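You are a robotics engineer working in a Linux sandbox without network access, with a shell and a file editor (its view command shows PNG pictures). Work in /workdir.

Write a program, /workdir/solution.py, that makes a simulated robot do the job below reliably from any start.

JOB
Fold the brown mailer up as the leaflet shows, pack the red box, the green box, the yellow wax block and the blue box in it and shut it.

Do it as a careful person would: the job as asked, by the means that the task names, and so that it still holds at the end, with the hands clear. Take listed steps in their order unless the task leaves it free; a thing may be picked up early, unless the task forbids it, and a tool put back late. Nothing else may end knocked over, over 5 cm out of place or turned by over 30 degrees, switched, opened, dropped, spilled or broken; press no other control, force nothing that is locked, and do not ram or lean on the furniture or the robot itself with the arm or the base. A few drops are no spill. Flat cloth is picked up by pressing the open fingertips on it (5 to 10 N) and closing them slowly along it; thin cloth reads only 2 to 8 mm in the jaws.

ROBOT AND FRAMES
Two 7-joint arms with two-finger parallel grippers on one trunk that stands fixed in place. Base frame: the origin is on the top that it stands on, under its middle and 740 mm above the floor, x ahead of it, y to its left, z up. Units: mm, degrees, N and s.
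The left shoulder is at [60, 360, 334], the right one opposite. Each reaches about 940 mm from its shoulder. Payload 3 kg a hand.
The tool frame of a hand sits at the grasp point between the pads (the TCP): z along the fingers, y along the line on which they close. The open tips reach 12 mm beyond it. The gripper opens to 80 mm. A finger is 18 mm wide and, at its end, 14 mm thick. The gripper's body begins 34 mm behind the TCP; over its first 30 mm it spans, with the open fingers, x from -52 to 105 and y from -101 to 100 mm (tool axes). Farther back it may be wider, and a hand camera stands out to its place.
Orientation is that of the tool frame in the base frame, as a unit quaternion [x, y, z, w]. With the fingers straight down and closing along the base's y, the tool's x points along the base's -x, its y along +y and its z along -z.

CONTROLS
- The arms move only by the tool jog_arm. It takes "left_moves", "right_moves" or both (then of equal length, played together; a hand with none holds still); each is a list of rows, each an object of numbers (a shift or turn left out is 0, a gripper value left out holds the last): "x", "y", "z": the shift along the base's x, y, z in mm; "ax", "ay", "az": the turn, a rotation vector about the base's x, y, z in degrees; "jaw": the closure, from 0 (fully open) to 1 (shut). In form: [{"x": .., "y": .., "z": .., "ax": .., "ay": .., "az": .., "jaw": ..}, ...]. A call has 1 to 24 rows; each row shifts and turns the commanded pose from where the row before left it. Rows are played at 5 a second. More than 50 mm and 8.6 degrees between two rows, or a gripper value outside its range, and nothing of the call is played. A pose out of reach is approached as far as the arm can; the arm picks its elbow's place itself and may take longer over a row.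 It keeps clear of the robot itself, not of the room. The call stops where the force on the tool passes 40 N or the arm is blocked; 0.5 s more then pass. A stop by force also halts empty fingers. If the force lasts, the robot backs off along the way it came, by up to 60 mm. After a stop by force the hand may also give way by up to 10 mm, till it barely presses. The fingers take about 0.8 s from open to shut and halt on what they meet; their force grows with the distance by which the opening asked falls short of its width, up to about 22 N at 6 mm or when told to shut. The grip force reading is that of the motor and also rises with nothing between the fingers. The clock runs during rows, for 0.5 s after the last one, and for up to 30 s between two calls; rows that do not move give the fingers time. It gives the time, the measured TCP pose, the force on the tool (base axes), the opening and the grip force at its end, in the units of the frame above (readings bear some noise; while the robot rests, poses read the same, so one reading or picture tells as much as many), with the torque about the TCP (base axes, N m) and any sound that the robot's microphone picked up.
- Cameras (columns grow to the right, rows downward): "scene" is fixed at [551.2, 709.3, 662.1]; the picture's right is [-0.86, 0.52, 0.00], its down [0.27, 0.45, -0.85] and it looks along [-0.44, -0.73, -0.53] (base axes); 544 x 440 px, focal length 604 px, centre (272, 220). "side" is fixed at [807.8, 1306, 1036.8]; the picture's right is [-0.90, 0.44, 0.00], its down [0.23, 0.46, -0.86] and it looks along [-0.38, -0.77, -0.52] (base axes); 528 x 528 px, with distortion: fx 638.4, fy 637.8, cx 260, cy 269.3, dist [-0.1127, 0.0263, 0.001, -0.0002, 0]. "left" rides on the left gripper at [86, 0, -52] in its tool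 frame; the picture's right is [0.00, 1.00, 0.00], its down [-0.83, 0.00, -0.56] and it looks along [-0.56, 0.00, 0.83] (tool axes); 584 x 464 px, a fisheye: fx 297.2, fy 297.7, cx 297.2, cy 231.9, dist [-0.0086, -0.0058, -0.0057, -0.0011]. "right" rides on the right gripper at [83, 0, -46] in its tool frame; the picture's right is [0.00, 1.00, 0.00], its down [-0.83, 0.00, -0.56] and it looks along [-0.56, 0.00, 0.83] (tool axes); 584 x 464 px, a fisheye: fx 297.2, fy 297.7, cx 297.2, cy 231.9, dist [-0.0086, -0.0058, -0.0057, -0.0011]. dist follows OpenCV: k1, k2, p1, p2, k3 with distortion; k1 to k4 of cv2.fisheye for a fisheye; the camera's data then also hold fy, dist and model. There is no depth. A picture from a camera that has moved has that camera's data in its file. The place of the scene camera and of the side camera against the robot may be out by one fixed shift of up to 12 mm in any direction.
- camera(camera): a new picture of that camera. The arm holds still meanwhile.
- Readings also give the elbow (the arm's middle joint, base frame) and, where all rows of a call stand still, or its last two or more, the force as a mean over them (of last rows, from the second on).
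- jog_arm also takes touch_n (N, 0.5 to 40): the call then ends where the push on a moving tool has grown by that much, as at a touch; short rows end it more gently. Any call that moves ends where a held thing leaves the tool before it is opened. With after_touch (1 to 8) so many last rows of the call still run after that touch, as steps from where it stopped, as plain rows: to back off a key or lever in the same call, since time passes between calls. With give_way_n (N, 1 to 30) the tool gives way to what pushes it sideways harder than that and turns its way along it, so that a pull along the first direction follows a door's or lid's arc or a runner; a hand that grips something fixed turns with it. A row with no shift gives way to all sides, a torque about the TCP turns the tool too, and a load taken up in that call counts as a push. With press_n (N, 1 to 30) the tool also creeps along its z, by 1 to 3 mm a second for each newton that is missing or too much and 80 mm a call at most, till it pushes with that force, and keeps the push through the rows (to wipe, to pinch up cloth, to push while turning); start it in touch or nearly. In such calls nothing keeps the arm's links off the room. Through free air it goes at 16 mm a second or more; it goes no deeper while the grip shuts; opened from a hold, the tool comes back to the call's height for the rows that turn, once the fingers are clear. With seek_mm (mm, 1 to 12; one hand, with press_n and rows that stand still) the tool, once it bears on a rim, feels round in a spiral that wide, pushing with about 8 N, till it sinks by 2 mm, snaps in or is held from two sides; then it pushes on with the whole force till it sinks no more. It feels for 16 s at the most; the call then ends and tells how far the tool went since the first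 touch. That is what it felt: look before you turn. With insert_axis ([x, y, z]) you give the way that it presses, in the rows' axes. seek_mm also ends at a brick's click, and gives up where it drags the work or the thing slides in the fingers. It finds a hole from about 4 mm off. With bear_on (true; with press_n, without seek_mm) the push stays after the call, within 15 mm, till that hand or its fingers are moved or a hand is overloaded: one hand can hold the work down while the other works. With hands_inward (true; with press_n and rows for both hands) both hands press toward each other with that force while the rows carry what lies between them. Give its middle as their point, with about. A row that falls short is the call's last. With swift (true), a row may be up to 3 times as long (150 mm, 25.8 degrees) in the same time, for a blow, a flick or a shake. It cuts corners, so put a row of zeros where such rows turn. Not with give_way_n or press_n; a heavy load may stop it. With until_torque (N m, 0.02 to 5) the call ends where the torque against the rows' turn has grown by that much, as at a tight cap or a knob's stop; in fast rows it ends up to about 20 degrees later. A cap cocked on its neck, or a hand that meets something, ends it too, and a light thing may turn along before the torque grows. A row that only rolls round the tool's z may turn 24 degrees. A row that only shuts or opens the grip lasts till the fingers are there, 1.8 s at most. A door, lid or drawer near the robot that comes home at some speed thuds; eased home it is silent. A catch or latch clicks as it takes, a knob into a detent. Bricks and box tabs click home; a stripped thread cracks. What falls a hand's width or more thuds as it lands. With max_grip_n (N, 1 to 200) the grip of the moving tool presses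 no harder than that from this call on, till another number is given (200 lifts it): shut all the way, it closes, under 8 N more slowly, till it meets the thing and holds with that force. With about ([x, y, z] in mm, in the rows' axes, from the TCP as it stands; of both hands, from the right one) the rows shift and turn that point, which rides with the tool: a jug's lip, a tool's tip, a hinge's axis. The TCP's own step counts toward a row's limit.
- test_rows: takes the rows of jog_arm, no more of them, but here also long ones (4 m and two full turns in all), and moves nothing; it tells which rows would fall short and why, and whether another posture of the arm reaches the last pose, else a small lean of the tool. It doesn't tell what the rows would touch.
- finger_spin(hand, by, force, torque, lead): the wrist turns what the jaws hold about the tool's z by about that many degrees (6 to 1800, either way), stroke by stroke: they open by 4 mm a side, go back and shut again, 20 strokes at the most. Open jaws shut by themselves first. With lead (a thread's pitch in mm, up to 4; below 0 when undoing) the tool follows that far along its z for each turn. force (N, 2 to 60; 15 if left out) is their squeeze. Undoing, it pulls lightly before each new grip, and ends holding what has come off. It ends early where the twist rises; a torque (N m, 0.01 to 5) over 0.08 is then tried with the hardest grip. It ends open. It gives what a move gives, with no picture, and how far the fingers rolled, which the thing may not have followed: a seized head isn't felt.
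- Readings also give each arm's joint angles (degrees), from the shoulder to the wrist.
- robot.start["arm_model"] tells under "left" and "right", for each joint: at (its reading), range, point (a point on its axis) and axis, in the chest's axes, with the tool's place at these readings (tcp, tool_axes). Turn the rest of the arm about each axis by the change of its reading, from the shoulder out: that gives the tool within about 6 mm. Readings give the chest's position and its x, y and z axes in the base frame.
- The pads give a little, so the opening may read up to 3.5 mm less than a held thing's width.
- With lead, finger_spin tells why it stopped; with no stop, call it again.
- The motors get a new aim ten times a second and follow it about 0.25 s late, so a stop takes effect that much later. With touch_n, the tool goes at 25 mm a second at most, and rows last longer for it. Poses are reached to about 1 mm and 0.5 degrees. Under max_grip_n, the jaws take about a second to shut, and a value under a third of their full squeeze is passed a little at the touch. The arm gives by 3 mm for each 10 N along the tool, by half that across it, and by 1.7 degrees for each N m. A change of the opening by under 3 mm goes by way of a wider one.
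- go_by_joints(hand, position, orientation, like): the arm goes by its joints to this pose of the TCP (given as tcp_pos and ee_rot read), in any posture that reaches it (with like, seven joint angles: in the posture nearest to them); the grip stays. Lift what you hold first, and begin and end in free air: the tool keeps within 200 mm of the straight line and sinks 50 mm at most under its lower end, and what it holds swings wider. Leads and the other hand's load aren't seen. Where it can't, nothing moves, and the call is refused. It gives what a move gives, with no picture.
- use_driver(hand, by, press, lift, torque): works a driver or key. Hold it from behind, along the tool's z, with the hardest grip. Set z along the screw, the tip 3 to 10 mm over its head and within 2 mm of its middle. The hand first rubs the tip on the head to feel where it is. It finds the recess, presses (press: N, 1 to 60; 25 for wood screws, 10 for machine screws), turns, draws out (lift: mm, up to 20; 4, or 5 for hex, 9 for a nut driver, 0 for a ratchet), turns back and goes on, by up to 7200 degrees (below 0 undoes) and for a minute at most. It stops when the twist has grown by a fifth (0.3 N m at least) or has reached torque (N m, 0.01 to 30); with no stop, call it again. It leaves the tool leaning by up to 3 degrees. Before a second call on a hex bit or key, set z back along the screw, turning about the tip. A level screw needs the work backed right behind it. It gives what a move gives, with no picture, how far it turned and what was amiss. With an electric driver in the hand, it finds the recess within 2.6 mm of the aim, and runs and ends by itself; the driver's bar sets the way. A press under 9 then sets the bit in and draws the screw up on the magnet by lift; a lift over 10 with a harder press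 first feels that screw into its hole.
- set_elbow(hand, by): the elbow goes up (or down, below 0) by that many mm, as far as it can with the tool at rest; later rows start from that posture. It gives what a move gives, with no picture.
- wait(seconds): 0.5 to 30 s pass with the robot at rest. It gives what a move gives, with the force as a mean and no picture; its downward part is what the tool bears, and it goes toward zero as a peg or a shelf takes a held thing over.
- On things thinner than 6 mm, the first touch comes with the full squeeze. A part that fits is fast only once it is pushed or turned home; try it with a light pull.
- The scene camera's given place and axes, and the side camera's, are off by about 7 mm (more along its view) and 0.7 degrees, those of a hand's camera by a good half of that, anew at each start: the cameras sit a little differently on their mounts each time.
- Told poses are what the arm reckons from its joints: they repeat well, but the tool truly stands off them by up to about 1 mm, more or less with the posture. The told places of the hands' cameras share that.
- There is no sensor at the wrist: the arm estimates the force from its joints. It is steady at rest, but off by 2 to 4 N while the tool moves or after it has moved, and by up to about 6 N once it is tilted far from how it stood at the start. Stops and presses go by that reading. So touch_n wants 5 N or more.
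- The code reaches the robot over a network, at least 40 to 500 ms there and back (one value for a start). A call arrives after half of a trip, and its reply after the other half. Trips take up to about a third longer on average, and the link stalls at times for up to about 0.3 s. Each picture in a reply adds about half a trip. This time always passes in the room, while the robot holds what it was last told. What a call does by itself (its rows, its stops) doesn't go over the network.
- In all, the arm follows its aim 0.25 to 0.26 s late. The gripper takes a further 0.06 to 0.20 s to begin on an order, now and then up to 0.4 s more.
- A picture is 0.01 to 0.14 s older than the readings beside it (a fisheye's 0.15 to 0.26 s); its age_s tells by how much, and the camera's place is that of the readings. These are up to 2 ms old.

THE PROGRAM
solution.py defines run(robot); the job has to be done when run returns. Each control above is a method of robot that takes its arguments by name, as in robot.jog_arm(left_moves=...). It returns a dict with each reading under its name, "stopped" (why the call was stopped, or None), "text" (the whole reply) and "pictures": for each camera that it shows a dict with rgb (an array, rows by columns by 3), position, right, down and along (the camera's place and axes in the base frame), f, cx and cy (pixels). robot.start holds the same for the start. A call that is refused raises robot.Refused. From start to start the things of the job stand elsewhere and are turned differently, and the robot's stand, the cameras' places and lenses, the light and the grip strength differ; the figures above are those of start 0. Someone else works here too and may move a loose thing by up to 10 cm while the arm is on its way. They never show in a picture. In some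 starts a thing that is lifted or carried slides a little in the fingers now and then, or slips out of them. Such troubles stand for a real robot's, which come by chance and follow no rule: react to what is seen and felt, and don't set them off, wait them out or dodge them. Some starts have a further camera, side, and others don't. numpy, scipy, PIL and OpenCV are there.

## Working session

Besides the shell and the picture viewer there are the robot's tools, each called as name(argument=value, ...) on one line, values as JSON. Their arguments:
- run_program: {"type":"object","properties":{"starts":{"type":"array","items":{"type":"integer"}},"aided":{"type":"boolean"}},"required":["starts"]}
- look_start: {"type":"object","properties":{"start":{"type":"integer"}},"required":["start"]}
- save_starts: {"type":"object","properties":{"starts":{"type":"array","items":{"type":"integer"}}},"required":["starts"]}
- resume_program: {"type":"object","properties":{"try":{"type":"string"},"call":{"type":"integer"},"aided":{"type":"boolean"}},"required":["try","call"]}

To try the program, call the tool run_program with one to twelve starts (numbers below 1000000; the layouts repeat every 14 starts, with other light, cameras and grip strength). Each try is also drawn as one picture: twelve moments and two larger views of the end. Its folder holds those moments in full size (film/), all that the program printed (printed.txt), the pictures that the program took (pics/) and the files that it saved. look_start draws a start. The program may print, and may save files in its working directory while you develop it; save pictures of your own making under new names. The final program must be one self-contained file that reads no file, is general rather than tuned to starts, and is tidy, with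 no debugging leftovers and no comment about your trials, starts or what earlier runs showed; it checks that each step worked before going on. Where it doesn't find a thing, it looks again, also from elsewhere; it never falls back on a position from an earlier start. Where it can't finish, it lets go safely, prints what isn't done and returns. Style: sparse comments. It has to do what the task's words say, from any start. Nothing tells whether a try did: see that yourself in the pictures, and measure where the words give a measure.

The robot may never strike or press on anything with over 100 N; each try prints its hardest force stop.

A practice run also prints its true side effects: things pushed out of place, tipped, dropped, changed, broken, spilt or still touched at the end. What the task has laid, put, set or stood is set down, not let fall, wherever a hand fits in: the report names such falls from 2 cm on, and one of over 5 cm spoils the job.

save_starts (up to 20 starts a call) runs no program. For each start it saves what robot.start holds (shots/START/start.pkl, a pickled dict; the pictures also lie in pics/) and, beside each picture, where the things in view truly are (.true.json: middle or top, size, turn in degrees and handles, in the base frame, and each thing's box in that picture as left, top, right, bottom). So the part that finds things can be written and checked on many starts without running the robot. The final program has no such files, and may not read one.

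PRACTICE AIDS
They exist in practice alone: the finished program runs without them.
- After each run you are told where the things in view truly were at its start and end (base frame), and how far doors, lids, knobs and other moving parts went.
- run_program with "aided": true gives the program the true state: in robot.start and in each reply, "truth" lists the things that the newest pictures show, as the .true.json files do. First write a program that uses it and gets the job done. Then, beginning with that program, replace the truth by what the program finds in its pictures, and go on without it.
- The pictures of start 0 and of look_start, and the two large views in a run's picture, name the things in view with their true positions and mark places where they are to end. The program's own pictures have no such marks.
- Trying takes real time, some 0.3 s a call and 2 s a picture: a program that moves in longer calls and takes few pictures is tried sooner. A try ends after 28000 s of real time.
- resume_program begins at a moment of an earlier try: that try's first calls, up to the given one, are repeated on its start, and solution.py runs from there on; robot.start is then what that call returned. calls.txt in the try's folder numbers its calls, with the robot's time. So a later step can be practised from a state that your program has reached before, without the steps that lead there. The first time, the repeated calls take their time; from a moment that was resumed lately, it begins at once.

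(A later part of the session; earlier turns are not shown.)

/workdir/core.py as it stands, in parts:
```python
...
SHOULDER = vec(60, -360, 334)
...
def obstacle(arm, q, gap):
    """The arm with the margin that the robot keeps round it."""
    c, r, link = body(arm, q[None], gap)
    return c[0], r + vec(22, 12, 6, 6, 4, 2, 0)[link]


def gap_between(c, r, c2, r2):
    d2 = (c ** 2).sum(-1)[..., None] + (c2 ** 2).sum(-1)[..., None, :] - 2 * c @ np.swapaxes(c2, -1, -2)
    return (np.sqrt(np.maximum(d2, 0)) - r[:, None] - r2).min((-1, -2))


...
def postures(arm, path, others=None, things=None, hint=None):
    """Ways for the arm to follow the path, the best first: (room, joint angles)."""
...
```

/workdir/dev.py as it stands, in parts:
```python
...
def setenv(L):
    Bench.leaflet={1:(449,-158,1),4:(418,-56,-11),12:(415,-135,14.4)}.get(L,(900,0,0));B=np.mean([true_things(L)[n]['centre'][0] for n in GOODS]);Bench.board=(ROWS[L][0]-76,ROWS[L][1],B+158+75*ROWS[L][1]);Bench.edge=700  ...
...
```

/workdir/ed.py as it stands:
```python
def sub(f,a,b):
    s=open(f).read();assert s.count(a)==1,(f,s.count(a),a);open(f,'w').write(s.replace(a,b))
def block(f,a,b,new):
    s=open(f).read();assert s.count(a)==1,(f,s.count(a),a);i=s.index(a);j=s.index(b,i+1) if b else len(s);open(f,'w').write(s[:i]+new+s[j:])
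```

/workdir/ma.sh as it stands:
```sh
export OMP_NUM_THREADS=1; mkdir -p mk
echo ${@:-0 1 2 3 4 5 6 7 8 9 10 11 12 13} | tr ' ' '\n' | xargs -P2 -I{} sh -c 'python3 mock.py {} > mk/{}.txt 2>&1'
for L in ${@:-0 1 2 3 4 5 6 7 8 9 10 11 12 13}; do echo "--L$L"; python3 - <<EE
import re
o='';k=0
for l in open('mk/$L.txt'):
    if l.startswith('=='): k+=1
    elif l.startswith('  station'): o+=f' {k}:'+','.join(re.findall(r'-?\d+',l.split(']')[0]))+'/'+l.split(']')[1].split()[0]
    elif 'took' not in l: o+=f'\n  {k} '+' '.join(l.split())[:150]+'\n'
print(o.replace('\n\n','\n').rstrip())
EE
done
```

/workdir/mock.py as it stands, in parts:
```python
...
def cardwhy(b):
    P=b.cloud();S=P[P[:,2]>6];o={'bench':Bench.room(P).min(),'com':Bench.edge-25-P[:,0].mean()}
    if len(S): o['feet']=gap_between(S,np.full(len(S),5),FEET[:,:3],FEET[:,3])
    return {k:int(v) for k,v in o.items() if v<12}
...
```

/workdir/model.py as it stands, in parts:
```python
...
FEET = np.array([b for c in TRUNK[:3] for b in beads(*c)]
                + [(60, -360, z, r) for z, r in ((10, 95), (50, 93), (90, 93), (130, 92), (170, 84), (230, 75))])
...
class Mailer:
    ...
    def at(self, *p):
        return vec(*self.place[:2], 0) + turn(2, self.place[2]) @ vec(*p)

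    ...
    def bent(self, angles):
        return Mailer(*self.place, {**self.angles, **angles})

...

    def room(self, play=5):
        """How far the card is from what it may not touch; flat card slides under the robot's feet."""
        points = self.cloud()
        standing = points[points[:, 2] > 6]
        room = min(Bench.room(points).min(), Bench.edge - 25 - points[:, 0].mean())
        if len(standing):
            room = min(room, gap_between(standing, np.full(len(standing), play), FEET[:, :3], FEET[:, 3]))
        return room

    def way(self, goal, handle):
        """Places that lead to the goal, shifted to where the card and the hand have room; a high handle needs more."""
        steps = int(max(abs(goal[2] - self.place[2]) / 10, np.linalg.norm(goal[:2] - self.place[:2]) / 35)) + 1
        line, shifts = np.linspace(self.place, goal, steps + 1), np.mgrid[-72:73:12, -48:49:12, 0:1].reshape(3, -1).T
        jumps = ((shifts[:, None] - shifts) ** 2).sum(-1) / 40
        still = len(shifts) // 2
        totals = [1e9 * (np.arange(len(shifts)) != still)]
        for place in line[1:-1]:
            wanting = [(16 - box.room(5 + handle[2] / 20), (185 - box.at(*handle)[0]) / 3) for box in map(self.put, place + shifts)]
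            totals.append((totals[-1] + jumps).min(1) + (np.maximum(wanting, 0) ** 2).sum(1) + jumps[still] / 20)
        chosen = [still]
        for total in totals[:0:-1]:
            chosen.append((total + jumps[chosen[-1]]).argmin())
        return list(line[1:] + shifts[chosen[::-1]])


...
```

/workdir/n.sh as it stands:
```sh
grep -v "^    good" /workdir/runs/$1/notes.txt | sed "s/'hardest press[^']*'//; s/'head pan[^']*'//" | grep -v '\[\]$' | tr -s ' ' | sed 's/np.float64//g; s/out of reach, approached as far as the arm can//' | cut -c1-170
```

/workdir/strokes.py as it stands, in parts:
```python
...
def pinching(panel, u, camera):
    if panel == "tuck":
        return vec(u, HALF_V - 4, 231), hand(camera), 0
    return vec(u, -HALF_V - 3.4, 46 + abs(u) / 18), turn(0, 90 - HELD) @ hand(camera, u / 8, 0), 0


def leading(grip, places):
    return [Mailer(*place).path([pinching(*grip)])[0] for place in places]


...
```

```bash
cd /workdir && cat > t.py <<'E'
from mock import *
setenv(4)
b=Mailer(174.6,-161.8,-44).bent(PINCHED['tuck'])
qN=vec(-31,-26,0,148,9,71,-150)
for pl in b.way(vec(210,-120,78),pinching('tuck',0,0)[0]):
    m=b.put(pl);o=[]
    for g in (('tuck',40,180),('tuck',-40,180)):
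        w=core.postures(FAR,leading(g,[pl]),obstacle(NEAR,qN,60))
        o.append(round(w[0][0]) if w else None)
    print(pl.round(),round(m.room()),round(m.room(16)),m.at(*pinching('tuck',0,0)[0]).round(),o,cardwhy(m))
E
python3 t.py
```

```text
  way [([210.0, -120.0, 78.0], 5)]
[ 165. -195.  -35.] 16 16 [ 199. -146.  231.] [3, 5] {}
[ 144. -203.  -25.] 11 11 [ 169. -150.  231.] [-12, -13] {'bench': 11}
[ 147. -188.  -16.] 13 13 [ 163. -131.  231.] [7, -5] {}
[ 149. -173.   -6.] 14 14 [ 156. -114.  231.] [26, 3] {}
[ 152. -146.    3.] 14 14 [149. -86. 231.] [30, 24] {}
[ 167. -119.   12.] 9 9 [154. -60. 231.] [30, 25] {'bench': 9}
[182. -91.  22.] 10 10 [160. -36. 231.] [30, 23] {'bench': 10}
[196. -88.  31.] 12 12 [166. -37. 231.] [30, 22] {}
[211. -97.  40.] 17 17 [172. -52. 231.] [30, 22] {}
[ 226. -106.   50.] 15 15 [180. -67. 231.] [30, 5] {}
[ 241. -114.   59.] 14 14 [189. -84. 231.] [18, None] {}
[ 243. -123.   69.] 15 15 [ 188. -102.  231.] [12, None] {}
[ 210. -120.   78.] 5 1 [ 152. -108.  231.] [30, -26] {'bench': 5, 'feet': 11}
```

```bash
cd /workdir && python3 - <<'E'
from ed import *
sub('model.py','''    def room(self, play=5):''','''    def room(self, play=0):''')
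sub('model.py','''gap_between(standing, np.full(len(standing), play), FEET[:, :3], FEET[:, 3]))''','''gap_between(standing, np.full(len(standing), 5), FEET[:, :3], FEET[:, 3] + play * (FEET[:, 1] < 0)))''')
sub('model.py','''            wanting = [(16 - box.room(5 + handle[2] / 20), (185 - box.at(*handle)[0]) / 3) for box in map(self.put, place + shifts)]
''','''            wanting = [(16 - box.room(handle[2] / 20), (185 - box.at(*handle)[0]) / 3, 278 - np.linalg.norm(box.at(*handle) - SHOULDER))
                       for box in map(self.put, place + shifts)]
''')
E
python3 t.py; ./ma.sh 1 4 12 6
```

```text
  way [([156.0, -179.0, -25.0], 5), ([210.0, -120.0, 78.0], 5)]
[ 153. -183.  -35.] 13 13 [ 187. -134.  231.] [2, 14] {}
[ 156. -179.  -25.] 5 5 [ 181. -126.  231.] [13, 11] {'bench': 5, 'feet': 10}
[ 147. -176.  -16.] 15 15 [ 163. -119.  231.] [15, 7] {}
[ 161. -149.   -6.] 8 8 [168. -90. 231.] [30, 28] {'bench': 7}
[ 164. -122.    3.] 8 8 [161. -62. 231.] [30, 29] {'bench': 7, 'feet': 10}
[ 167. -107.   12.] 11 11 [154. -48. 231.] [30, 28] {'bench': 11}
[182. -91.  22.] 10 10 [160. -36. 231.] [30, 23] {'bench': 10}
[196. -88.  31.] 12 12 [166. -37. 231.] [30, 22] {}
[211. -97.  40.] 17 17 [172. -52. 231.] [30, 22] {}
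[ 226. -106.   50.] 15 15 [180. -67. 231.] [30, 5] {}
[ 241. -114.   59.] 14 14 [189. -84. 231.] [18, None] {}
[ 243. -123.   69.] 15 14 [ 188. -102.  231.] [12, None] {}
[ 210. -120.   78.] 5 -4 [ 152. -108.  231.] [30, -26] {'bench': 5, 'feet': 11}
--L1
 2:119,-170,-99/5.5
  2 plan F 0 [ 156.6 -169.9 14.1] 6
  2 plan N 0 [ 294.4 -197.8 216.1] 6
 2:166,-172,-99/10.1 2:201,-170,-99/10.6 3:255,-165,90/7.7
  3 steered [ 200.7 -170. -45.3]
  3 steered [ 235.1 -166.8 84. ]
  3 steered [ 235.1 -166.8 84. ]
 3:263,-165,84/7.7 4:280,-217,88/10.0 6:280,-53,90/7.1 7:260,-105,112/12.0 9:265,-101,88/12.0 10:238,-45,-86/7.4
  18 The mailer is folded, packed and shut.
  18 993.7 454
--L4
 2:66,-110,-96/7.5 2:114,-143,-96/12.0 2:179,-155,-96/12.0 3:210,-120,78/7.7
  3 way [([210.0, -120.0, 78.0], 5)]
  3 steered [ 174.6 -161.8 -44. ]
  3 way [([156.0, -179.0, -25.0], 5), ([210.0, -120.0, 78.0], 5)]
  3 steered [ 190.7 -107.2 25.1]
  3 way [([210.0, -120.0, 78.0], 5)]
  3 steered [ 193.3 -109. 72. ]
 3:214,-132,72/7.7 4:250,-161,94/12.0 6:205,0,102/7.3
  6 way [([205.0, 0.0, 102.0], 1)]
  6 way [([205.0, 0.0, 102.0], 1)]
 7:267,-131,106/11.9 8:260,-108,112/10.0 9:265,-101,88/12.0 10:238,-45,-86/7.4
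  18 The mailer is folded, packed and shut.
  18 1043.6 475
--L12
 2:70,-140,-88/11.1 2:125,-150,-88/12.0 2:182,-155,-88/10.4 3:255,-161,78/7.7
  3 way [([210.0, -136.0, 58.0], 5), ([239.0, -137.0, 68.0], 2), ([255.0, -161.0, 78.0], 2)]
  3 steered [ 181.5 -155. -35.4]
  3 way [([237.0, -136.0, 69.0], 0), ([255.0, -161.0, 78.0], 2)]
  3 steered [ 235.1 -159.4 72. ]
  3 way [([255.0, -161.0, 78.0], 2)]
  3 steered [ 235.1 -159.4 72. ]
 3:255,-169,72/5.0 4:265,-180,100/9.2
  4 plan F 0 [263.4 -18. 112. ] 4
  4 MOCK tight 181 F 1 23 [271.9 -66.6 42. ] [ 63. 23. 0. 140. -0. 17. -106.] {'other': 1}
  4 MOCK tight 183 F 0 23 [263.4 -18. 112. ] [ 61. 6. 0. 151. -0. 23. -108.] {'other': 0}
 5:280,-180,94/12.0 6:250,-53,96/4.7
  6 plan N 0 [ 246.4 -217.5 107.1] 5
 7:260,-105,112/12.0 9:265,-101,88/12.0 10:223,-60,-86/6.8
  18 plan F 0 [304.4 15.9 58. ] 7
  18 The mailer is folded, packed and shut.
  18 1032.6 473
--L6
 2:241,-165,100/12.0 3:225,-130,222/12.0 4:280,-183,88/12.0 6:287,-30,126/12.0 7:260,-105,112/12.0 9:265,-101,88/12.0 10:238,-45,-86/7.4
  18 The mailer is folded, packed and shut.
  18 822.4 372
```

```bash
cd /workdir && cat solution.py
```

```text
import sys;sys.path.insert(0,'/workdir')
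from dev import *
def inject(j,name,times=1,when=lambda *a:True):
    f=getattr(j,name);left=[times]
    def g(*a,**k):
        if left[0] and when(*a): left[0]-=1;raise Failed('INJECTED')
        return f(*a,**k)
    setattr(j,name,g)
def run(robot):
    j=D(robot,use=())
    if j.start==28: inject(j,'roll_in',1,lambda a,s,r:s<0);inject(j,'roll_in',1,lambda a,s,r:s>0)
    try: j.work()
    finally: j.save()
```

run_program(starts=[34,37,38,39], aided=true)

```text
start 34: the program ran to its end; ended at 1098 s after 465 calls; force stops 1, the hardest at 40 N; side effects: none; picture: runs/080_start34/film.png
truly, at the start (base frame, mm): brown mailer middle [192.0, -155.0, 2.0], turned 100.0 degrees; red box middle [73.0, 173.0, 22.0], turned 96.0 degrees; brown mailer inside top [188.0, -156.0, 3.0], turned 100.0 degrees; green box middle [6.0, 166.0, 22.0], turned 96.0 degrees; yellow wax block middle [204.0, 187.0, 21.0], turned 96.0 degrees; blue box middle [140.0, 181.0, 21.0], turned 96.0 degrees
truly, at the end (base frame, mm): brown mailer middle [268.0, -117.0, 2.0], turned 106.0 degrees; red box middle [73.0, 173.0, 22.0], turned 96.0 degrees; brown mailer inside top [264.0, -118.0, 3.0], turned 106.0 degrees; green box middle [6.0, 166.0, 22.0], turned 96.0 degrees; yellow wax block middle [204.0, 187.0, 21.0], turned 96.0 degrees; blue box middle [140.0, 181.0, 21.0], turned 96.0 degrees; brown mailer left lid wing middle [226.0, -249.0, 128.0], turned to 0.1 degrees (shut 90.0, open 0.0); brown mailer tuck flap middle [176.0, -144.0, 214.0], turned to -14.3 degrees (shut 90.0, open 0.0); brown mailer lid middle [194.0, -138.0, 126.0], turned to -3.4 degrees (shut 90.0, open 0.0); brown mailer left wall top middle [296.0, -213.0,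 65.0], turned to 85.0 degrees (shut 90.0, open 0.0); brown mailer left inner wall middle [295.0, -209.0, 34.0], turned to 94.4 degrees (shut 90.0, open 0.0); brown mailer left outer wall middle [297.0, -216.0, 33.0], turned to 89.5 degrees (shut 90.0, open 0.0); brown mailer left front ear middle [332.0, -202.0, 34.0], turned to 89.5 degrees (shut 90.0, open 0.0); brown mailer left back ear middle [260.0, -223.0, 34.0], turned to 89.5 degrees (shut 90.0, open 0.0); brown mailer front wall middle [331.0, -98.0, 33.0], turned to 86.1 degrees (shut 90.0, open 0.0); brown mailer right lid wing middle [173.0, -27.0, 129.0], turned to 29.1 degrees (shut 90.0, open 0.0)
truly, parts that move: brown mailer left front ear turns from 90 (shut) to 0 (open) degrees: -0 at the start, -23.8 to 144.6 on the way, 89.5 at the end; brown mailer front wall turns from 90 (shut) to 0 (open) degrees: 0 at the start, 0 to 145 on the way, 86.1 at the end; brown mailer left outer wall turns from 90 (shut) to 0 (open) degrees: 0 at the start, 0 to 90.8 on the way, 89.5 at the end; brown mailer left wall top turns from 90 (shut) to 0 (open) degrees: 0 at the start, 0 to 98.4 on the way, 85 at the end; brown mailer left inner wall turns from 90 (shut) to 0 (open) degrees: 0 at the start, 0 to 112 on the way, 94.4 at the end; brown mailer right front ear turns from 90 (shut) to 0 (open) degrees: -0 at the start, -24 to 140.9 on the way, 82.6 at the end; brown mailer right outer wall turns from 90 (shut) to 0 (open) degrees: 0 at the start, -0.6 to 90.1 on the way, 44.2 at the end; brown mailer back wall turns from 90 (shut) to 0 (open) degrees: -0 at the start, -0.1 to 136.4 on the way, 85.8 at the end
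While rolling a side wall in, the mailer isn't seen where it should be; trying again.
While rolling a side wall in, the mailer isn't seen where it should be; trying again.
While rolling a side wall in, the mailer isn't seen where it should be; trying again.
Stopped: the tabs didn't click. Not done: rolling a side wall in, turning the mailer for packing, packing the red box, packing the green box, packing the yellow wax block, packing the blue box, bending the wings, bending the tuck flap, leading the wings in, shutting the lid.

start 37: the program ran to its end; ended at 1077 s after 513 calls; force stops 0; side effects: none; picture: runs/080_start37/film.png
truly, at the start (base frame, mm): brown mailer middle [174.0, -145.0, 2.0], turned 95.0 degrees; red box middle [72.0, 197.0, 22.0], turned 83.0 degrees; brown mailer inside top [170.0, -145.0, 3.0], turned 95.0 degrees; green box middle [4.0, 205.0, 22.0], turned 83.0 degrees; yellow wax block middle [203.0, 181.0, 21.0], turned 83.0 degrees; blue box middle [138.0, 189.0, 21.0], turned 83.0 degrees; brown mailer right front ear middle [256.0, -8.0, 2.0], turned to -0.0 degrees (shut 90.0, open 0.0); brown mailer front wall middle [268.0, -136.0, 2.0], turned to 0.0 degrees (shut 90.0, open 0.0); brown mailer left front ear middle [279.0, -264.0, 2.0], turned to -0.0 degrees (shut 90.0, open 0.0)
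truly, at the end (base frame, mm): brown mailer middle [264.0, -102.0, 2.0], turned 105.0 degrees; red box middle [72.0, 197.0, 22.0], turned 83.0 degrees; brown mailer inside top [260.0, -103.0, 3.0], turned 105.0 degrees; green box middle [4.0, 205.0, 22.0], turned 83.0 degrees; yellow wax block middle [203.0, 181.0, 21.0], turned 83.0 degrees; blue box middle [138.0, 189.0, 21.0], turned 83.0 degrees; brown mailer left lid wing middle [215.0, -234.0, 127.0], turned to -1.0 degrees (shut 90.0, open 0.0); brown mailer tuck flap middle [165.0, -128.0, 213.0], turned to -14.6 degrees (shut 90.0, open 0.0); brown mailer left wall top middle [290.0, -199.0, 66.0], turned to 74.6 degrees (shut 90.0, open 0.0); brown mailer lid middle [186.0, -122.0, 126.0], turned to -3.7 degrees (shut 90.0, open 0.0); brown mailer left inner wall middle [289.0, -195.0, 35.0], turned to 104.6 degrees (shut 90.0, open 0.0); brown mailer left outer wall middle [290.0, -202.0, 33.0], turned to 89.7 degrees (shut 90.0, open 0.0); brown mailer left front ear middle [326.0, -189.0, 34.0], turned to 89.6 degrees (shut 90.0, open 0.0); brown mailer left back ear middle [252.0, -208.0, 34.0], turned to 89.6 degrees (shut 90.0, open 0.0); brown mailer right lid wing middle [163.0, -10.0, 128.0], turned to 15.7 degrees (shut 90.0, open 0.0); brown mailer front wall middle [328.0, -85.0, 33.0], turned to 86.4 degrees (shut 90.0, open 0.0)
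truly, parts that move: brown mailer right front ear turns from 90 (shut) to 0 (open) degrees: -0 at the start, -21.1 to 139.8 on the way, 83 at the end; brown mailer front wall turns from 90 (shut) to 0 (open) degrees: 0 at the start, 0 to 143.9 on the way, 86.4 at the end; brown mailer left front ear turns from 90 (shut) to 0 (open) degrees: -0 at the start, -20.1 to 140.5 on the way, 89.6 at the end; brown mailer left outer wall turns from 90 (shut) to 0 (open) degrees: 0 at the start, 0 to 90.7 on the way, 89.7 at the end; brown mailer left wall top turns from 90 (shut) to 0 (open) degrees: 0 at the start, 0 to 92.3 on the way, 74.6 at the end; brown mailer left inner wall turns from 90 (shut) to 0 (open) degrees: 0 at the start, 0 to 119.7 on the way, 104.6 at the end; brown mailer right outer wall turns from 90 (shut) to 0 (open) degrees: 0 at the start, -0.3 to 90.4 on the way, 44.6 at the end; brown mailer back wall turns from 90 (shut) to 0 (open) degrees: -0 at the start, -0.4 to 136.6 on the way, 84.3 at the end
While rolling a side wall in, the tabs didn't click; trying again.
While rolling a side wall in, the tabs didn't click; trying again.
While rolling a side wall in, the tabs didn't click; trying again.
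Stopped: the tabs didn't click. Not done: rolling a side wall in, turning the mailer for packing, packing the red box, packing the green box, packing the yellow wax block, packing the blue box, bending the wings, bending the tuck flap, leading the wings in, shutting the lid.

start 38: the program ran to its end; ended at 1315 s after 589 calls; force stops 0; side effects: none; picture: runs/080_start38/film.png
truly, at the start (base frame, mm): brown mailer middle [200.0, -164.0, 2.0], turned 100.0 degrees; red box middle [92.0, 183.0, 22.0], turned 87.0 degrees; brown mailer inside top [196.0, -164.0, 3.0], turned 100.0 degrees; green box middle [25.0, 187.0, 22.0], turned 87.0 degrees; yellow wax block middle [224.0, 175.0, 21.0], turned 87.0 degrees; blue box middle [159.0, 179.0, 21.0], turned 87.0 degrees; brown mailer front wall middle [293.0, -148.0, 2.0], turned to 0.0 degrees (shut 90.0, open 0.0); brown mailer left front ear middle [314.0, -275.0, 2.0], turned to -0.0 degrees (shut 90.0, open 0.0); brown mailer right front ear middle [271.0, -21.0, 2.0], turned to -0.0 degrees (shut 90.0, open 0.0)
truly, at the end (base frame, mm): brown mailer middle [236.0, -43.0, 2.0], turned -86.0 degrees; brown mailer left wall top middle [228.0, 57.0, 65.0], turned to 80.4 degrees (shut 90.0, open 0.0); brown mailer left lid wing middle [229.0, 50.0, 39.0], turned to 89.1 degrees (shut 90.0, open 0.0); brown mailer back wall middle [299.0, -38.0, 33.0], turned to 91.2 degrees (shut 90.0, open 0.0); brown mailer lid middle [236.0, -43.0, 62.0], turned to 90.9 degrees (shut 90.0, open 0.0); brown mailer left inner wall middle [229.0, 54.0, 35.0], turned to 98.8 degrees (shut 90.0, open 0.0); brown mailer left outer wall middle [228.0, 61.0, 33.0], turned to 89.6 degrees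 (shut 90.0, open 0.0); brown mailer right wall top middle [244.0, -142.0, 65.0], turned to 80.1 degrees (shut 90.0, open 0.0); brown mailer front wall middle [170.0, -48.0, 33.0], turned to 86.7 degrees (shut 90.0, open 0.0); brown mailer tuck flap middle [175.0, -47.0, 32.0], turned to 88.6 degrees (shut 90.0, open 0.0); brown mailer right lid wing middle [243.0, -135.0, 39.0], turned to 89.1 degrees (shut 90.0, open 0.0); brown mailer right inner wall middle [243.0, -139.0, 35.0], turned to 99.2 degrees (shut 90.0, open 0.0); brown mailer right outer wall middle [244.0, -146.0, 33.0], turned to 89.6 degrees (shut 90.0, open 0.0); order board middle [129.0, 181.0, 6.0], turned 87.0 degrees
truly, parts that move: brown mailer front wall turns from 90 (shut) to 0 (open) degrees: 0 at the start, 0 to 143.4 on the way, 86.7 at the end; brown mailer left front ear turns from 90 (shut) to 0 (open) degrees: -0 at the start, -18.9 to 142.7 on the way, 89.6 at the end; brown mailer right front ear turns from 90 (shut) to 0 (open) degrees: -0 at the start, -19.7 to 142 on the way, 89.5 at the end; brown mailer left outer wall turns from 90 (shut) to 0 (open) degrees: 0 at the start, 0 to 90.8 on the way, 89.6 at the end; brown mailer left wall top turns from 90 (shut) to 0 (open) degrees: 0 at the start, 0 to 93.2 on the way, 80.4 at the end; brown mailer left inner wall turns from 90 (shut) to 0 (open) degrees: 0 at the start, 0 to 110.8 on the way, 98.8 at the end; brown mailer right outer wall turns from 90 (shut) to 0 (open) degrees: 0 at the start, 0 to 90.4 on the way, 89.6 at the end; brown mailer back wall turns from 90 (shut) to 0 (open) degrees: -0 at the start, -0.3 to 137 on the way, 91.2 at the end
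The mailer is folded, packed and shut.

start 39: the program ran to its end; ended at 1358 s after 601 calls; force stops 4, the hardest at 40 N; side effects: none; picture: runs/080_start39/film.png
truly, at the start (base frame, mm): brown mailer middle [178.0, -129.0, 2.0], turned 61.0 degrees; red box middle [65.0, 193.0, 22.0], turned 98.0 degrees; brown mailer inside top [174.0, -127.0, 3.0], turned 61.0 degrees; green box middle [-3.0, 183.0, 22.0], turned 98.0 degrees; yellow wax block middle [195.0, 211.0, 21.0], turned 98.0 degrees; blue box middle [131.0, 202.0, 21.0], turned 98.0 degrees; brown mailer right front ear middle [322.0, -62.0, 2.0], turned to -0.0 degrees (shut 90.0, open 0.0); brown mailer right inner wall middle [276.0, 50.0, 2.0], turned to 0.0 degrees (shut 90.0, open 0.0); brown mailer right wall top middle [260.0, 20.0, 2.0], turned to 0.0 degrees (shut 90.0, open 0.0); brown mailer right outer wall middle [243.0, -11.0, 2.0], turned to 0.0 degrees (shut 90.0, open 0.0); brown mailer front wall middle [261.0, -175.0, 2.0], turned to 0.0 degrees (shut 90.0, open 0.0)
truly, at the end (base frame, mm): brown mailer middle [227.0, -55.0, 2.0], turned -85.0 degrees; brown mailer left wall top middle [218.0, 45.0, 65.0], turned to 90.0 degrees (shut 90.0, open 0.0); brown mailer left lid wing middle [219.0, 37.0, 39.0], turned to 89.0 degrees (shut 90.0, open 0.0); brown mailer lid middle [227.0, -55.0, 62.0], turned to 90.9 degrees (shut 90.0, open 0.0); brown mailer back wall middle [290.0, -49.0, 33.0], turned to 91.2 degrees (shut 90.0, open 0.0); brown mailer left inner wall middle [218.0, 41.0, 34.0], turned to 89.3 degrees (shut 90.0, open 0.0); brown mailer left outer wall middle [218.0, 48.0, 33.0], turned to 89.6 degrees (shut 90.0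, open 0.0); brown mailer right wall top middle [235.0, -155.0, 65.0], turned to 79.7 degrees (shut 90.0, open 0.0); brown mailer front wall middle [160.0, -61.0, 33.0], turned to 85.5 degrees (shut 90.0, open 0.0); brown mailer tuck flap middle [165.0, -60.0, 32.0], turned to 88.6 degrees (shut 90.0, open 0.0); brown mailer right lid wing middle [234.0, -147.0, 39.0], turned to 89.1 degrees (shut 90.0, open 0.0); brown mailer right inner wall middle [235.0, -151.0, 35.0], turned to 99.5 degrees (shut 90.0, open 0.0); brown mailer right front ear middle [198.0, -158.0, 34.0], turned to 89.5 degrees (shut 90.0, open 0.0); brown mailer right outer wall middle [236.0, -158.0, 33.0], turned to 89.6 degrees (shut 90.0, open 0.0); order board middle [101.0, 198.0, 6.0], turned 98.0 degrees
truly, parts that move: brown mailer right front ear turns from 90 (shut) to 0 (open) degrees: -0 at the start, -26.6 to 143.2 on the way, 89.5 at the end; brown mailer right inner wall turns from 90 (shut) to 0 (open) degrees: 0 at the start, 0 to 115 on the way, 99.5 at the end; brown mailer right wall top turns from 90 (shut) to 0 (open) degrees: 0 at the start, 0 to 98 on the way, 79.7 at the end; brown mailer right outer wall turns from 90 (shut) to 0 (open) degrees: 0 at the start, 0 to 90.4 on the way, 89.6 at the end; brown mailer front wall turns from 90 (shut) to 0 (open) degrees: 0 at the start, -0.1 to 145.9 on the way, 85.5 at the end; brown mailer left front ear turns from 90 (shut) to 0 (open) degrees: -0 at the start, -24.8 to 144.3 on the way, 89.5 at the end; brown mailer left outer wall turns from 90 (shut) to 0 (open) degrees: 0 at the start, 0 to 90.8 on the way, 89.6 at the end; brown mailer back wall turns from 90 (shut) to 0 (open) degrees: -0 at the start, -0.1 to 137.2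 on the way, 91.2 at the end
The mailer is folded, packed and shut.
```

```bash
cd /workdir; ./n.sh 080_start34 | grep -v "^ [NF] " | cut -c1-260 | tail -40; grep -n -i "click" runs/080_start3[4789]/calls.txt | cut -c1-200; cat calls.py | head -30
```

```text
 saw NONE
#361 t850 unpinch/first_roll [246. -94. 112.] tilt1 
 saw [-0.2 -0.4 0.6] 0.54
#370 t869 approach/first_roll [247. -94. 112.] rim-=82 inner-=97
 saw NONE
#371 t869 approach/first_roll [247. -94. 112.] 
 saw [ 0.5 -0.8 0.5] 0.55
#376 t887 first_roll [247. -95. 112.] 
 saw [0.5 0. 0.5] front=5 0.61
 ! 380 jog_arm ['the right forearm leant on something, up to 4 N']
 ! 381 jog_arm ['the right forearm leant on something, up to 5 N']
 ! 382 jog_arm ['the right forearm leant on something, up to 5 N']
 ! 383 jog_arm ['the right forearm leant on something, up to 5 N']
 ! 384 jog_arm ['the right forearm leant on something, up to 5 N']
#391 t916 check_roll/first_roll [248. -92. 106.] wing+=15 rim-=86 inner-=94
 saw NONE
#392 t916 check_roll/first_roll [248. -92. 106.] 
 saw NONE
WITHDRAW the mailer isn't seen where it should be
#411 t961 find_mailer [248. -92. 106.] 
 saw [-0. 5.5 0.3] tuck=-4 0.71
#416 t986 pinch/steer/bring [248. -92. 106.] 
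 saw [ 0. -1.2 1.1] 0.64
#422 t995 steer/bring/present/first_roll [ 259. -106. 112.] 
 saw [-0.6 -0.7 -0.1] 0.59
#430 t1008 unpinch/first_roll [ 260. -107. 112.] tilt1 
 saw NONE
#431 t1008 unpinch/first_roll [ 260. -107. 111.] tilt1 
 saw [-0. -0.1 1.3] 0.55
#439 t1026 approach/first_roll [ 260. -107. 111.] tilt1 
 saw NONE
#440 t1026 approach/first_roll [ 260. -107. 111.] tilt1 
 saw [ 1.8 -0.6 1.2] lid=4 0.51
#445 t1046 first_roll [ 260. -107. 111.] tilt1 
 saw NONE
#446 t1046 first_roll [ 260. -107. 111.] tilt2 
 saw [ 2.2 -1.6 1.5] lid=5 0.51
#461 t1088 check_roll/first_roll [ 268. -117. 106.] wing+=29
 saw [1.3 1.1 0.5] back=-5 lid=7 tuck=-5 0.63
WITHDRAW None
# calls.py run first last : brief list of calls (canonical frame)
from dev import *
import sys
d=pickle.load(open(f'runs/{sys.argv[1]}/log.pkl','rb'));f=d['flip'];names=('right','left')[::int(f[1])]
for n,m,k,r in d['calls']:
    if int(sys.argv[2])<=n<=int(sys.argv[3]) and m!='camera':
        mv=[(('N' if a.startswith(names[0]) else 'F'),len(v),(np.sum([[w['x'],w['y'],w['z']] for w in v],0)*f).round(1).tolist()) for a,v in k.items() if a.endswith('_moves')]
        o={a:v for a,v in k.items() if not a.endswith('_moves') and a not in('orientation','like','position','insert_axis')}
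        s=''
        for a in (sys.argv[4] if len(sys.argv)>4 else 'NF'):
            nm=names['NF'.index(a)];s+=f" | {a} {np.array(r[nm+'_tcp_pos'])*f} {np.array(r[nm+'_ft_force'])*f}"+(f" q{np.array(r[nm+'_joint angles']).round().astype(int)} g{r[nm+'_finger_gap']}" if '-q' in sys.argv else '')
        print(' '.join(f"{n} {r['t']} {m[:4]} {mv or ''} {o or ''} {s} {'STOP' if r['stopped'] else ''}".split()))
```

```bash
cd /workdir && ./n.sh 080_start37 | grep -v "^ [NF] " | cut -c1-260 | tail -32
```

```text
#355 t769 approach/first_roll [ 261. -105. 111.] tilt3 
 saw [-0.9 -1.1 -0.1] tuck=5 0.63
#360 t776 first_roll [ 261. -105. 111.] tilt3 
 saw [-0.1 -1.4 -0.7] tuck=5 0.64
#375 t805 check_roll/first_roll [266. -99. 104.] wing+=4 rim-=75 inner-=104
WITHDRAW the tabs didn't click
#394 t832 find_mailer [266. -99. 104.] 
#399 t860 pinch/steer/bring [266. -99. 104.] 
#405 t869 steer/bring/present/first_roll [ 259. -116. 112.] 
#413 t883 unpinch/first_roll [ 260. -116. 111.] tilt2 rim-=80 inner-=99
 saw NONE
#414 t883 unpinch/first_roll [ 260. -116. 111.] tilt2 
 saw [ 1.7 -0.4 0.5] 0.53
#422 t902 approach/first_roll [ 261. -116. 111.] tilt2 
 saw [-0.6 -0.9 -0.4] back=4 0.68
#427 t909 first_roll [ 261. -116. 111.] tilt2 
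#442 t938 check_roll/first_roll [ 265. -110. 105.] wing+=8 rim-=77 inner-=102
WITHDRAW the tabs didn't click
#461 t965 find_mailer [ 265. -110. 105.] 
#466 t991 pinch/steer/bring [ 265. -110. 105.] 
#472 t1000 steer/bring/present/first_roll [ 260. -105. 112.] 
 ! 477 wait ['heard: click, click']
#480 t1013 unpinch/first_roll [ 261. -105. 112.] tilt2 rim-=80 inner-=99
 saw NONE
#481 t1013 unpinch/first_roll [ 261. -105. 112.] tilt2 
 saw [ 1.6 0.3 -0.3] 0.52
#489 t1033 approach/first_roll [ 261. -105. 111.] tilt2 
 saw [-0.6 -0.3 0.3] 0.67
#494 t1040 first_roll [ 261. -105. 111.] tilt2 
 saw [-0.5 -0.7 0.2] back=6 0.61
#509 t1069 check_roll/first_roll [ 264. -102. 105.] wing+=16 rim-=75 inner-=105
WITHDRAW None
```

```bash
cd /workdir && ./n.sh 080_start34 | grep -v "^ [NF] " | cut -c1-200 | awk '/first_roll/{f=1} f' | head -50; echo ======; ./n.sh 080_start37 | grep -v "^ [NF] " | cut -c1-200 | head -60 
```

```text
#261 t597 unpinch/first_roll [ 259. -104. 112.] fe-=93 be-=97 outer-=90 rim-=43 inner-=12
 saw [ 2.5 1.1 -0.4] 0.59
#269 t608 approach/first_roll [ 259. -103. 112.] fe-=90
 saw NONE
#270 t608 approach/first_roll [ 258. -103. 112.] 
 saw [ 3.4 0.9 -0.3] 0.55
#275 t628 first_roll [ 259. -103. 111.] be-=90
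 saw NONE
#276 t628 first_roll [ 259. -103. 111.] 
 saw [3. 1.3 0.3] back=18 wing-=-9 0.52
 ! 280 jog_arm ['heard: click, click']
#287 t663 check_roll/first_roll [266. -93. 106.] back=86 lid=-4 rim-=80 inner-=99
 saw NONE
#288 t663 check_roll/first_roll [266. -93. 106.] 
 saw NONE
WITHDRAW the mailer isn't seen where it should be
#307 t708 find_mailer [266. -93. 106.] tuck=-14 outer+=45
 saw [-1.1 5.3 0.4] lid=-5 0.7
#312 t736 pinch/steer/bring [266. -93. 106.] 
 saw [-1.5 -2.6 -0.1] back=5 lid=-4 0.62
#318 t745 steer/bring/present/first_roll [244. -87. 112.] 
 saw NONE
#319 t745 steer/bring/present/first_roll [244. -87. 112.] 
 saw NONE
WITHDRAW the mailer isn't seen where it should be
#340 t787 find_mailer [244. -87. 112.] 
 saw [-1.1 5.3 -0. ] 0.72
#345 t816 pinch/steer/bring [244. -87. 112.] 
 saw [-1.3 1. 0.9] 0.64
#351 t824 steer/bring/present/first_roll [246. -93. 112.] 
 saw NONE
#352 t824 steer/bring/present/first_roll [246. -93. 112.] 
 saw [-1.5 -0.6 -0. ] 0.56
#360 t850 unpinch/first_roll [246. -93. 112.] tilt1 
 saw NONE
#361 t850 unpinch/first_roll [246. -94. 112.] tilt1 
 saw [-0.2 -0.4 0.6] 0.54
#370 t869 approach/first_roll [247. -94. 112.] rim-=82 inner-=97
 saw NONE
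#371 t869 approach/first_roll [247. -94. 112.] 
 saw [ 0.5 -0.8 0.5] 0.55
#376 t887 first_roll [247. -95. 112.] 
 saw [0.5 0. 0.5] front=5 0.61
 ! 380 jog_arm ['the right forearm leant on something, up to 4 N']
 ! 381 jog_arm ['the right forearm leant on something, up to 5 N']
 ! 382 jog_arm ['the right forearm leant on something, up to 5 N']
 ! 383 jog_arm ['the right forearm leant on something, up to 5 N']
 ! 384 jog_arm ['the right forearm leant on something, up to 5 N']
#391 t916 check_roll/first_roll [248. -92. 106.] wing+=15 rim-=86 inner-=94
 saw NONE
======
== surveying the bench 0
#11 t20 survey [ 174. -145. 95.] 
 saw [-4. 1.9 -0. ] 0.89
#12 t20 survey [ 174. -145. 95.] 
 saw NONE
 saw 0.73 (array([ 0.3, -1. , -0. ]), (2.0))
 saw 0.79 (array([ 0.1, -0. , -0. ]), (-0.6))
 saw 0.79 (array([ 2.5, -1.6, -0. ]), (4.2))
 saw 0.84 (array([ 2.1, -0.5, -0. ]), (-1.0))
 saw 0.73 (array([ 0.4, -1.2, -0. ]), (2.9))
 saw 0.82 (array([ 0.2, -0.2, -0. ]), (1.4))
 saw 0.78 (array([ -5.4, 7.4, -10.5]), (4.4))
 saw 0.83 (array([ 1.4, -0.5, -0. ]), (0.7))
bench (900.0, 0.0, 0.0) ((130.92466293724937), (-0.12414198418390097), (256.99649235388154)) 304.0 [ 173.8 -144.7 95.2] [-0.1 -3. -1.7 0.1 0.1 0.2] [ 0.2 -0.8 1.2 0.1 0.2
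== raising the front wall 35
#40 t102 approach/drag/bring [ 174. -145. 95.] 
#49 t118 drag/bring/front_wall [ 225. -157. 95.] 
#54 t122 approach/drag/bring [ 225. -157. 95.] 
#62 t134 drag/bring/front_wall [ 238. -162. 95.] 
#67 t140 approach/hold/front_wall [ 238. -162. 95.] 
#77 t177 held [ 236. -164. 94.] front=144 fe+=-21 fe-=-20
#83 t183 front_wall [ 236. -164. 94.] front=86 fe+=-9 fe-=-8
== raising the back wall 83
#91 t198 pinch/steer/bring [ 236. -164. 94.] 
#99 t214 unpinch/steer/bring/back_wall [ 225. -131. 222.] 
#107 t224 approach/hold/back_wall [ 225. -131. 222.] 
#116 t253 held [ 225. -132. 222.] front=84 back=95 lid=9 tuck=2
#120 t279 held [ 224. -131. 222.] back=137 lid=-27 tuck=-12 be+=-4 be-=-4
#128 t292 back_wall [ 224. -131. 222.] back=78 lid=-2 be-=-1
== folding a pair of ears in 128
#136 t314 pinch/steer/bring [ 224. -131. 222.] 
#144 t331 unpinch/steer/bring/present [ 257. -183. 88.] tilt2 front=92 outer-=2
#150 t341 unpinch/steer/bring/present [ 268. -185. 90.] front=77 back=74 outer-=0
 saw [ 2. -0. -0.6] front=4 0.8
#158 t354 pinch/steer/bring [ 268. -185. 90.] 
#164 t362 steer/bring/present/ears [ 280. -189. 88.] front=86 back=72
 saw [-0.2 2.3 -0.2] 0.82
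#168 t379 held [ 280. -188. 88.] fe+=140 be+=-1
#173 t383 ears [ 279. -189. 88.] fe+=82
#179 t403 held [ 279. -189. 88.] be+=140
#184 t407 ears [ 279. -189. 88.] be+=81
== raising a side wall 184
#197 t446 held [ 278. -191. 88.] tilt1 back=73 fe+=90 be+=91 outer+=90 rim+=8 inner+=7
#203 t450 side_wall [ 278. -189. 88.] fe+=83 be+=81 outer+=48 rim+=1 inner+=1
== folding a pair of ears in 203
#211 t488 unpinch/steer/bring/present [280. -62. 126.] 
#219 t500 pinch/steer/bring [280. -62. 126.] 
#225 t508 steer/bring/present/ears [280. -60. 126.] back=71
#229 t525 held [279. -60. 126.] fe-=140
#234 t529 ears [280. -60. 126.] fe-=82
 ! 237 jog_arm ['the right forearm leant on something, up to 12 N']
 ! 238 jog_arm ['the right forearm leant on something, up to 18 N']
#240 t550 held [278. -60. 126.] be+=88 be-=140
#245 t554 ears [279. -60. 126.] be-=82
 saw [ 0.5 -0.1 -0.4] lid=-6 0.75
== raising a side wall 245
#258 t591 held [277. -58. 125.] tilt1 be+=81 fe-=90 outer-=90 rim-=8 inner-=7
#264 t595 side_wall [279. -60. 126.] fe-=83 outer-=48 rim-=1 inner-=1
 saw [ 0.9 0.4 -0.3] lid=-5 0.74
== rolling a side wall in 264
```

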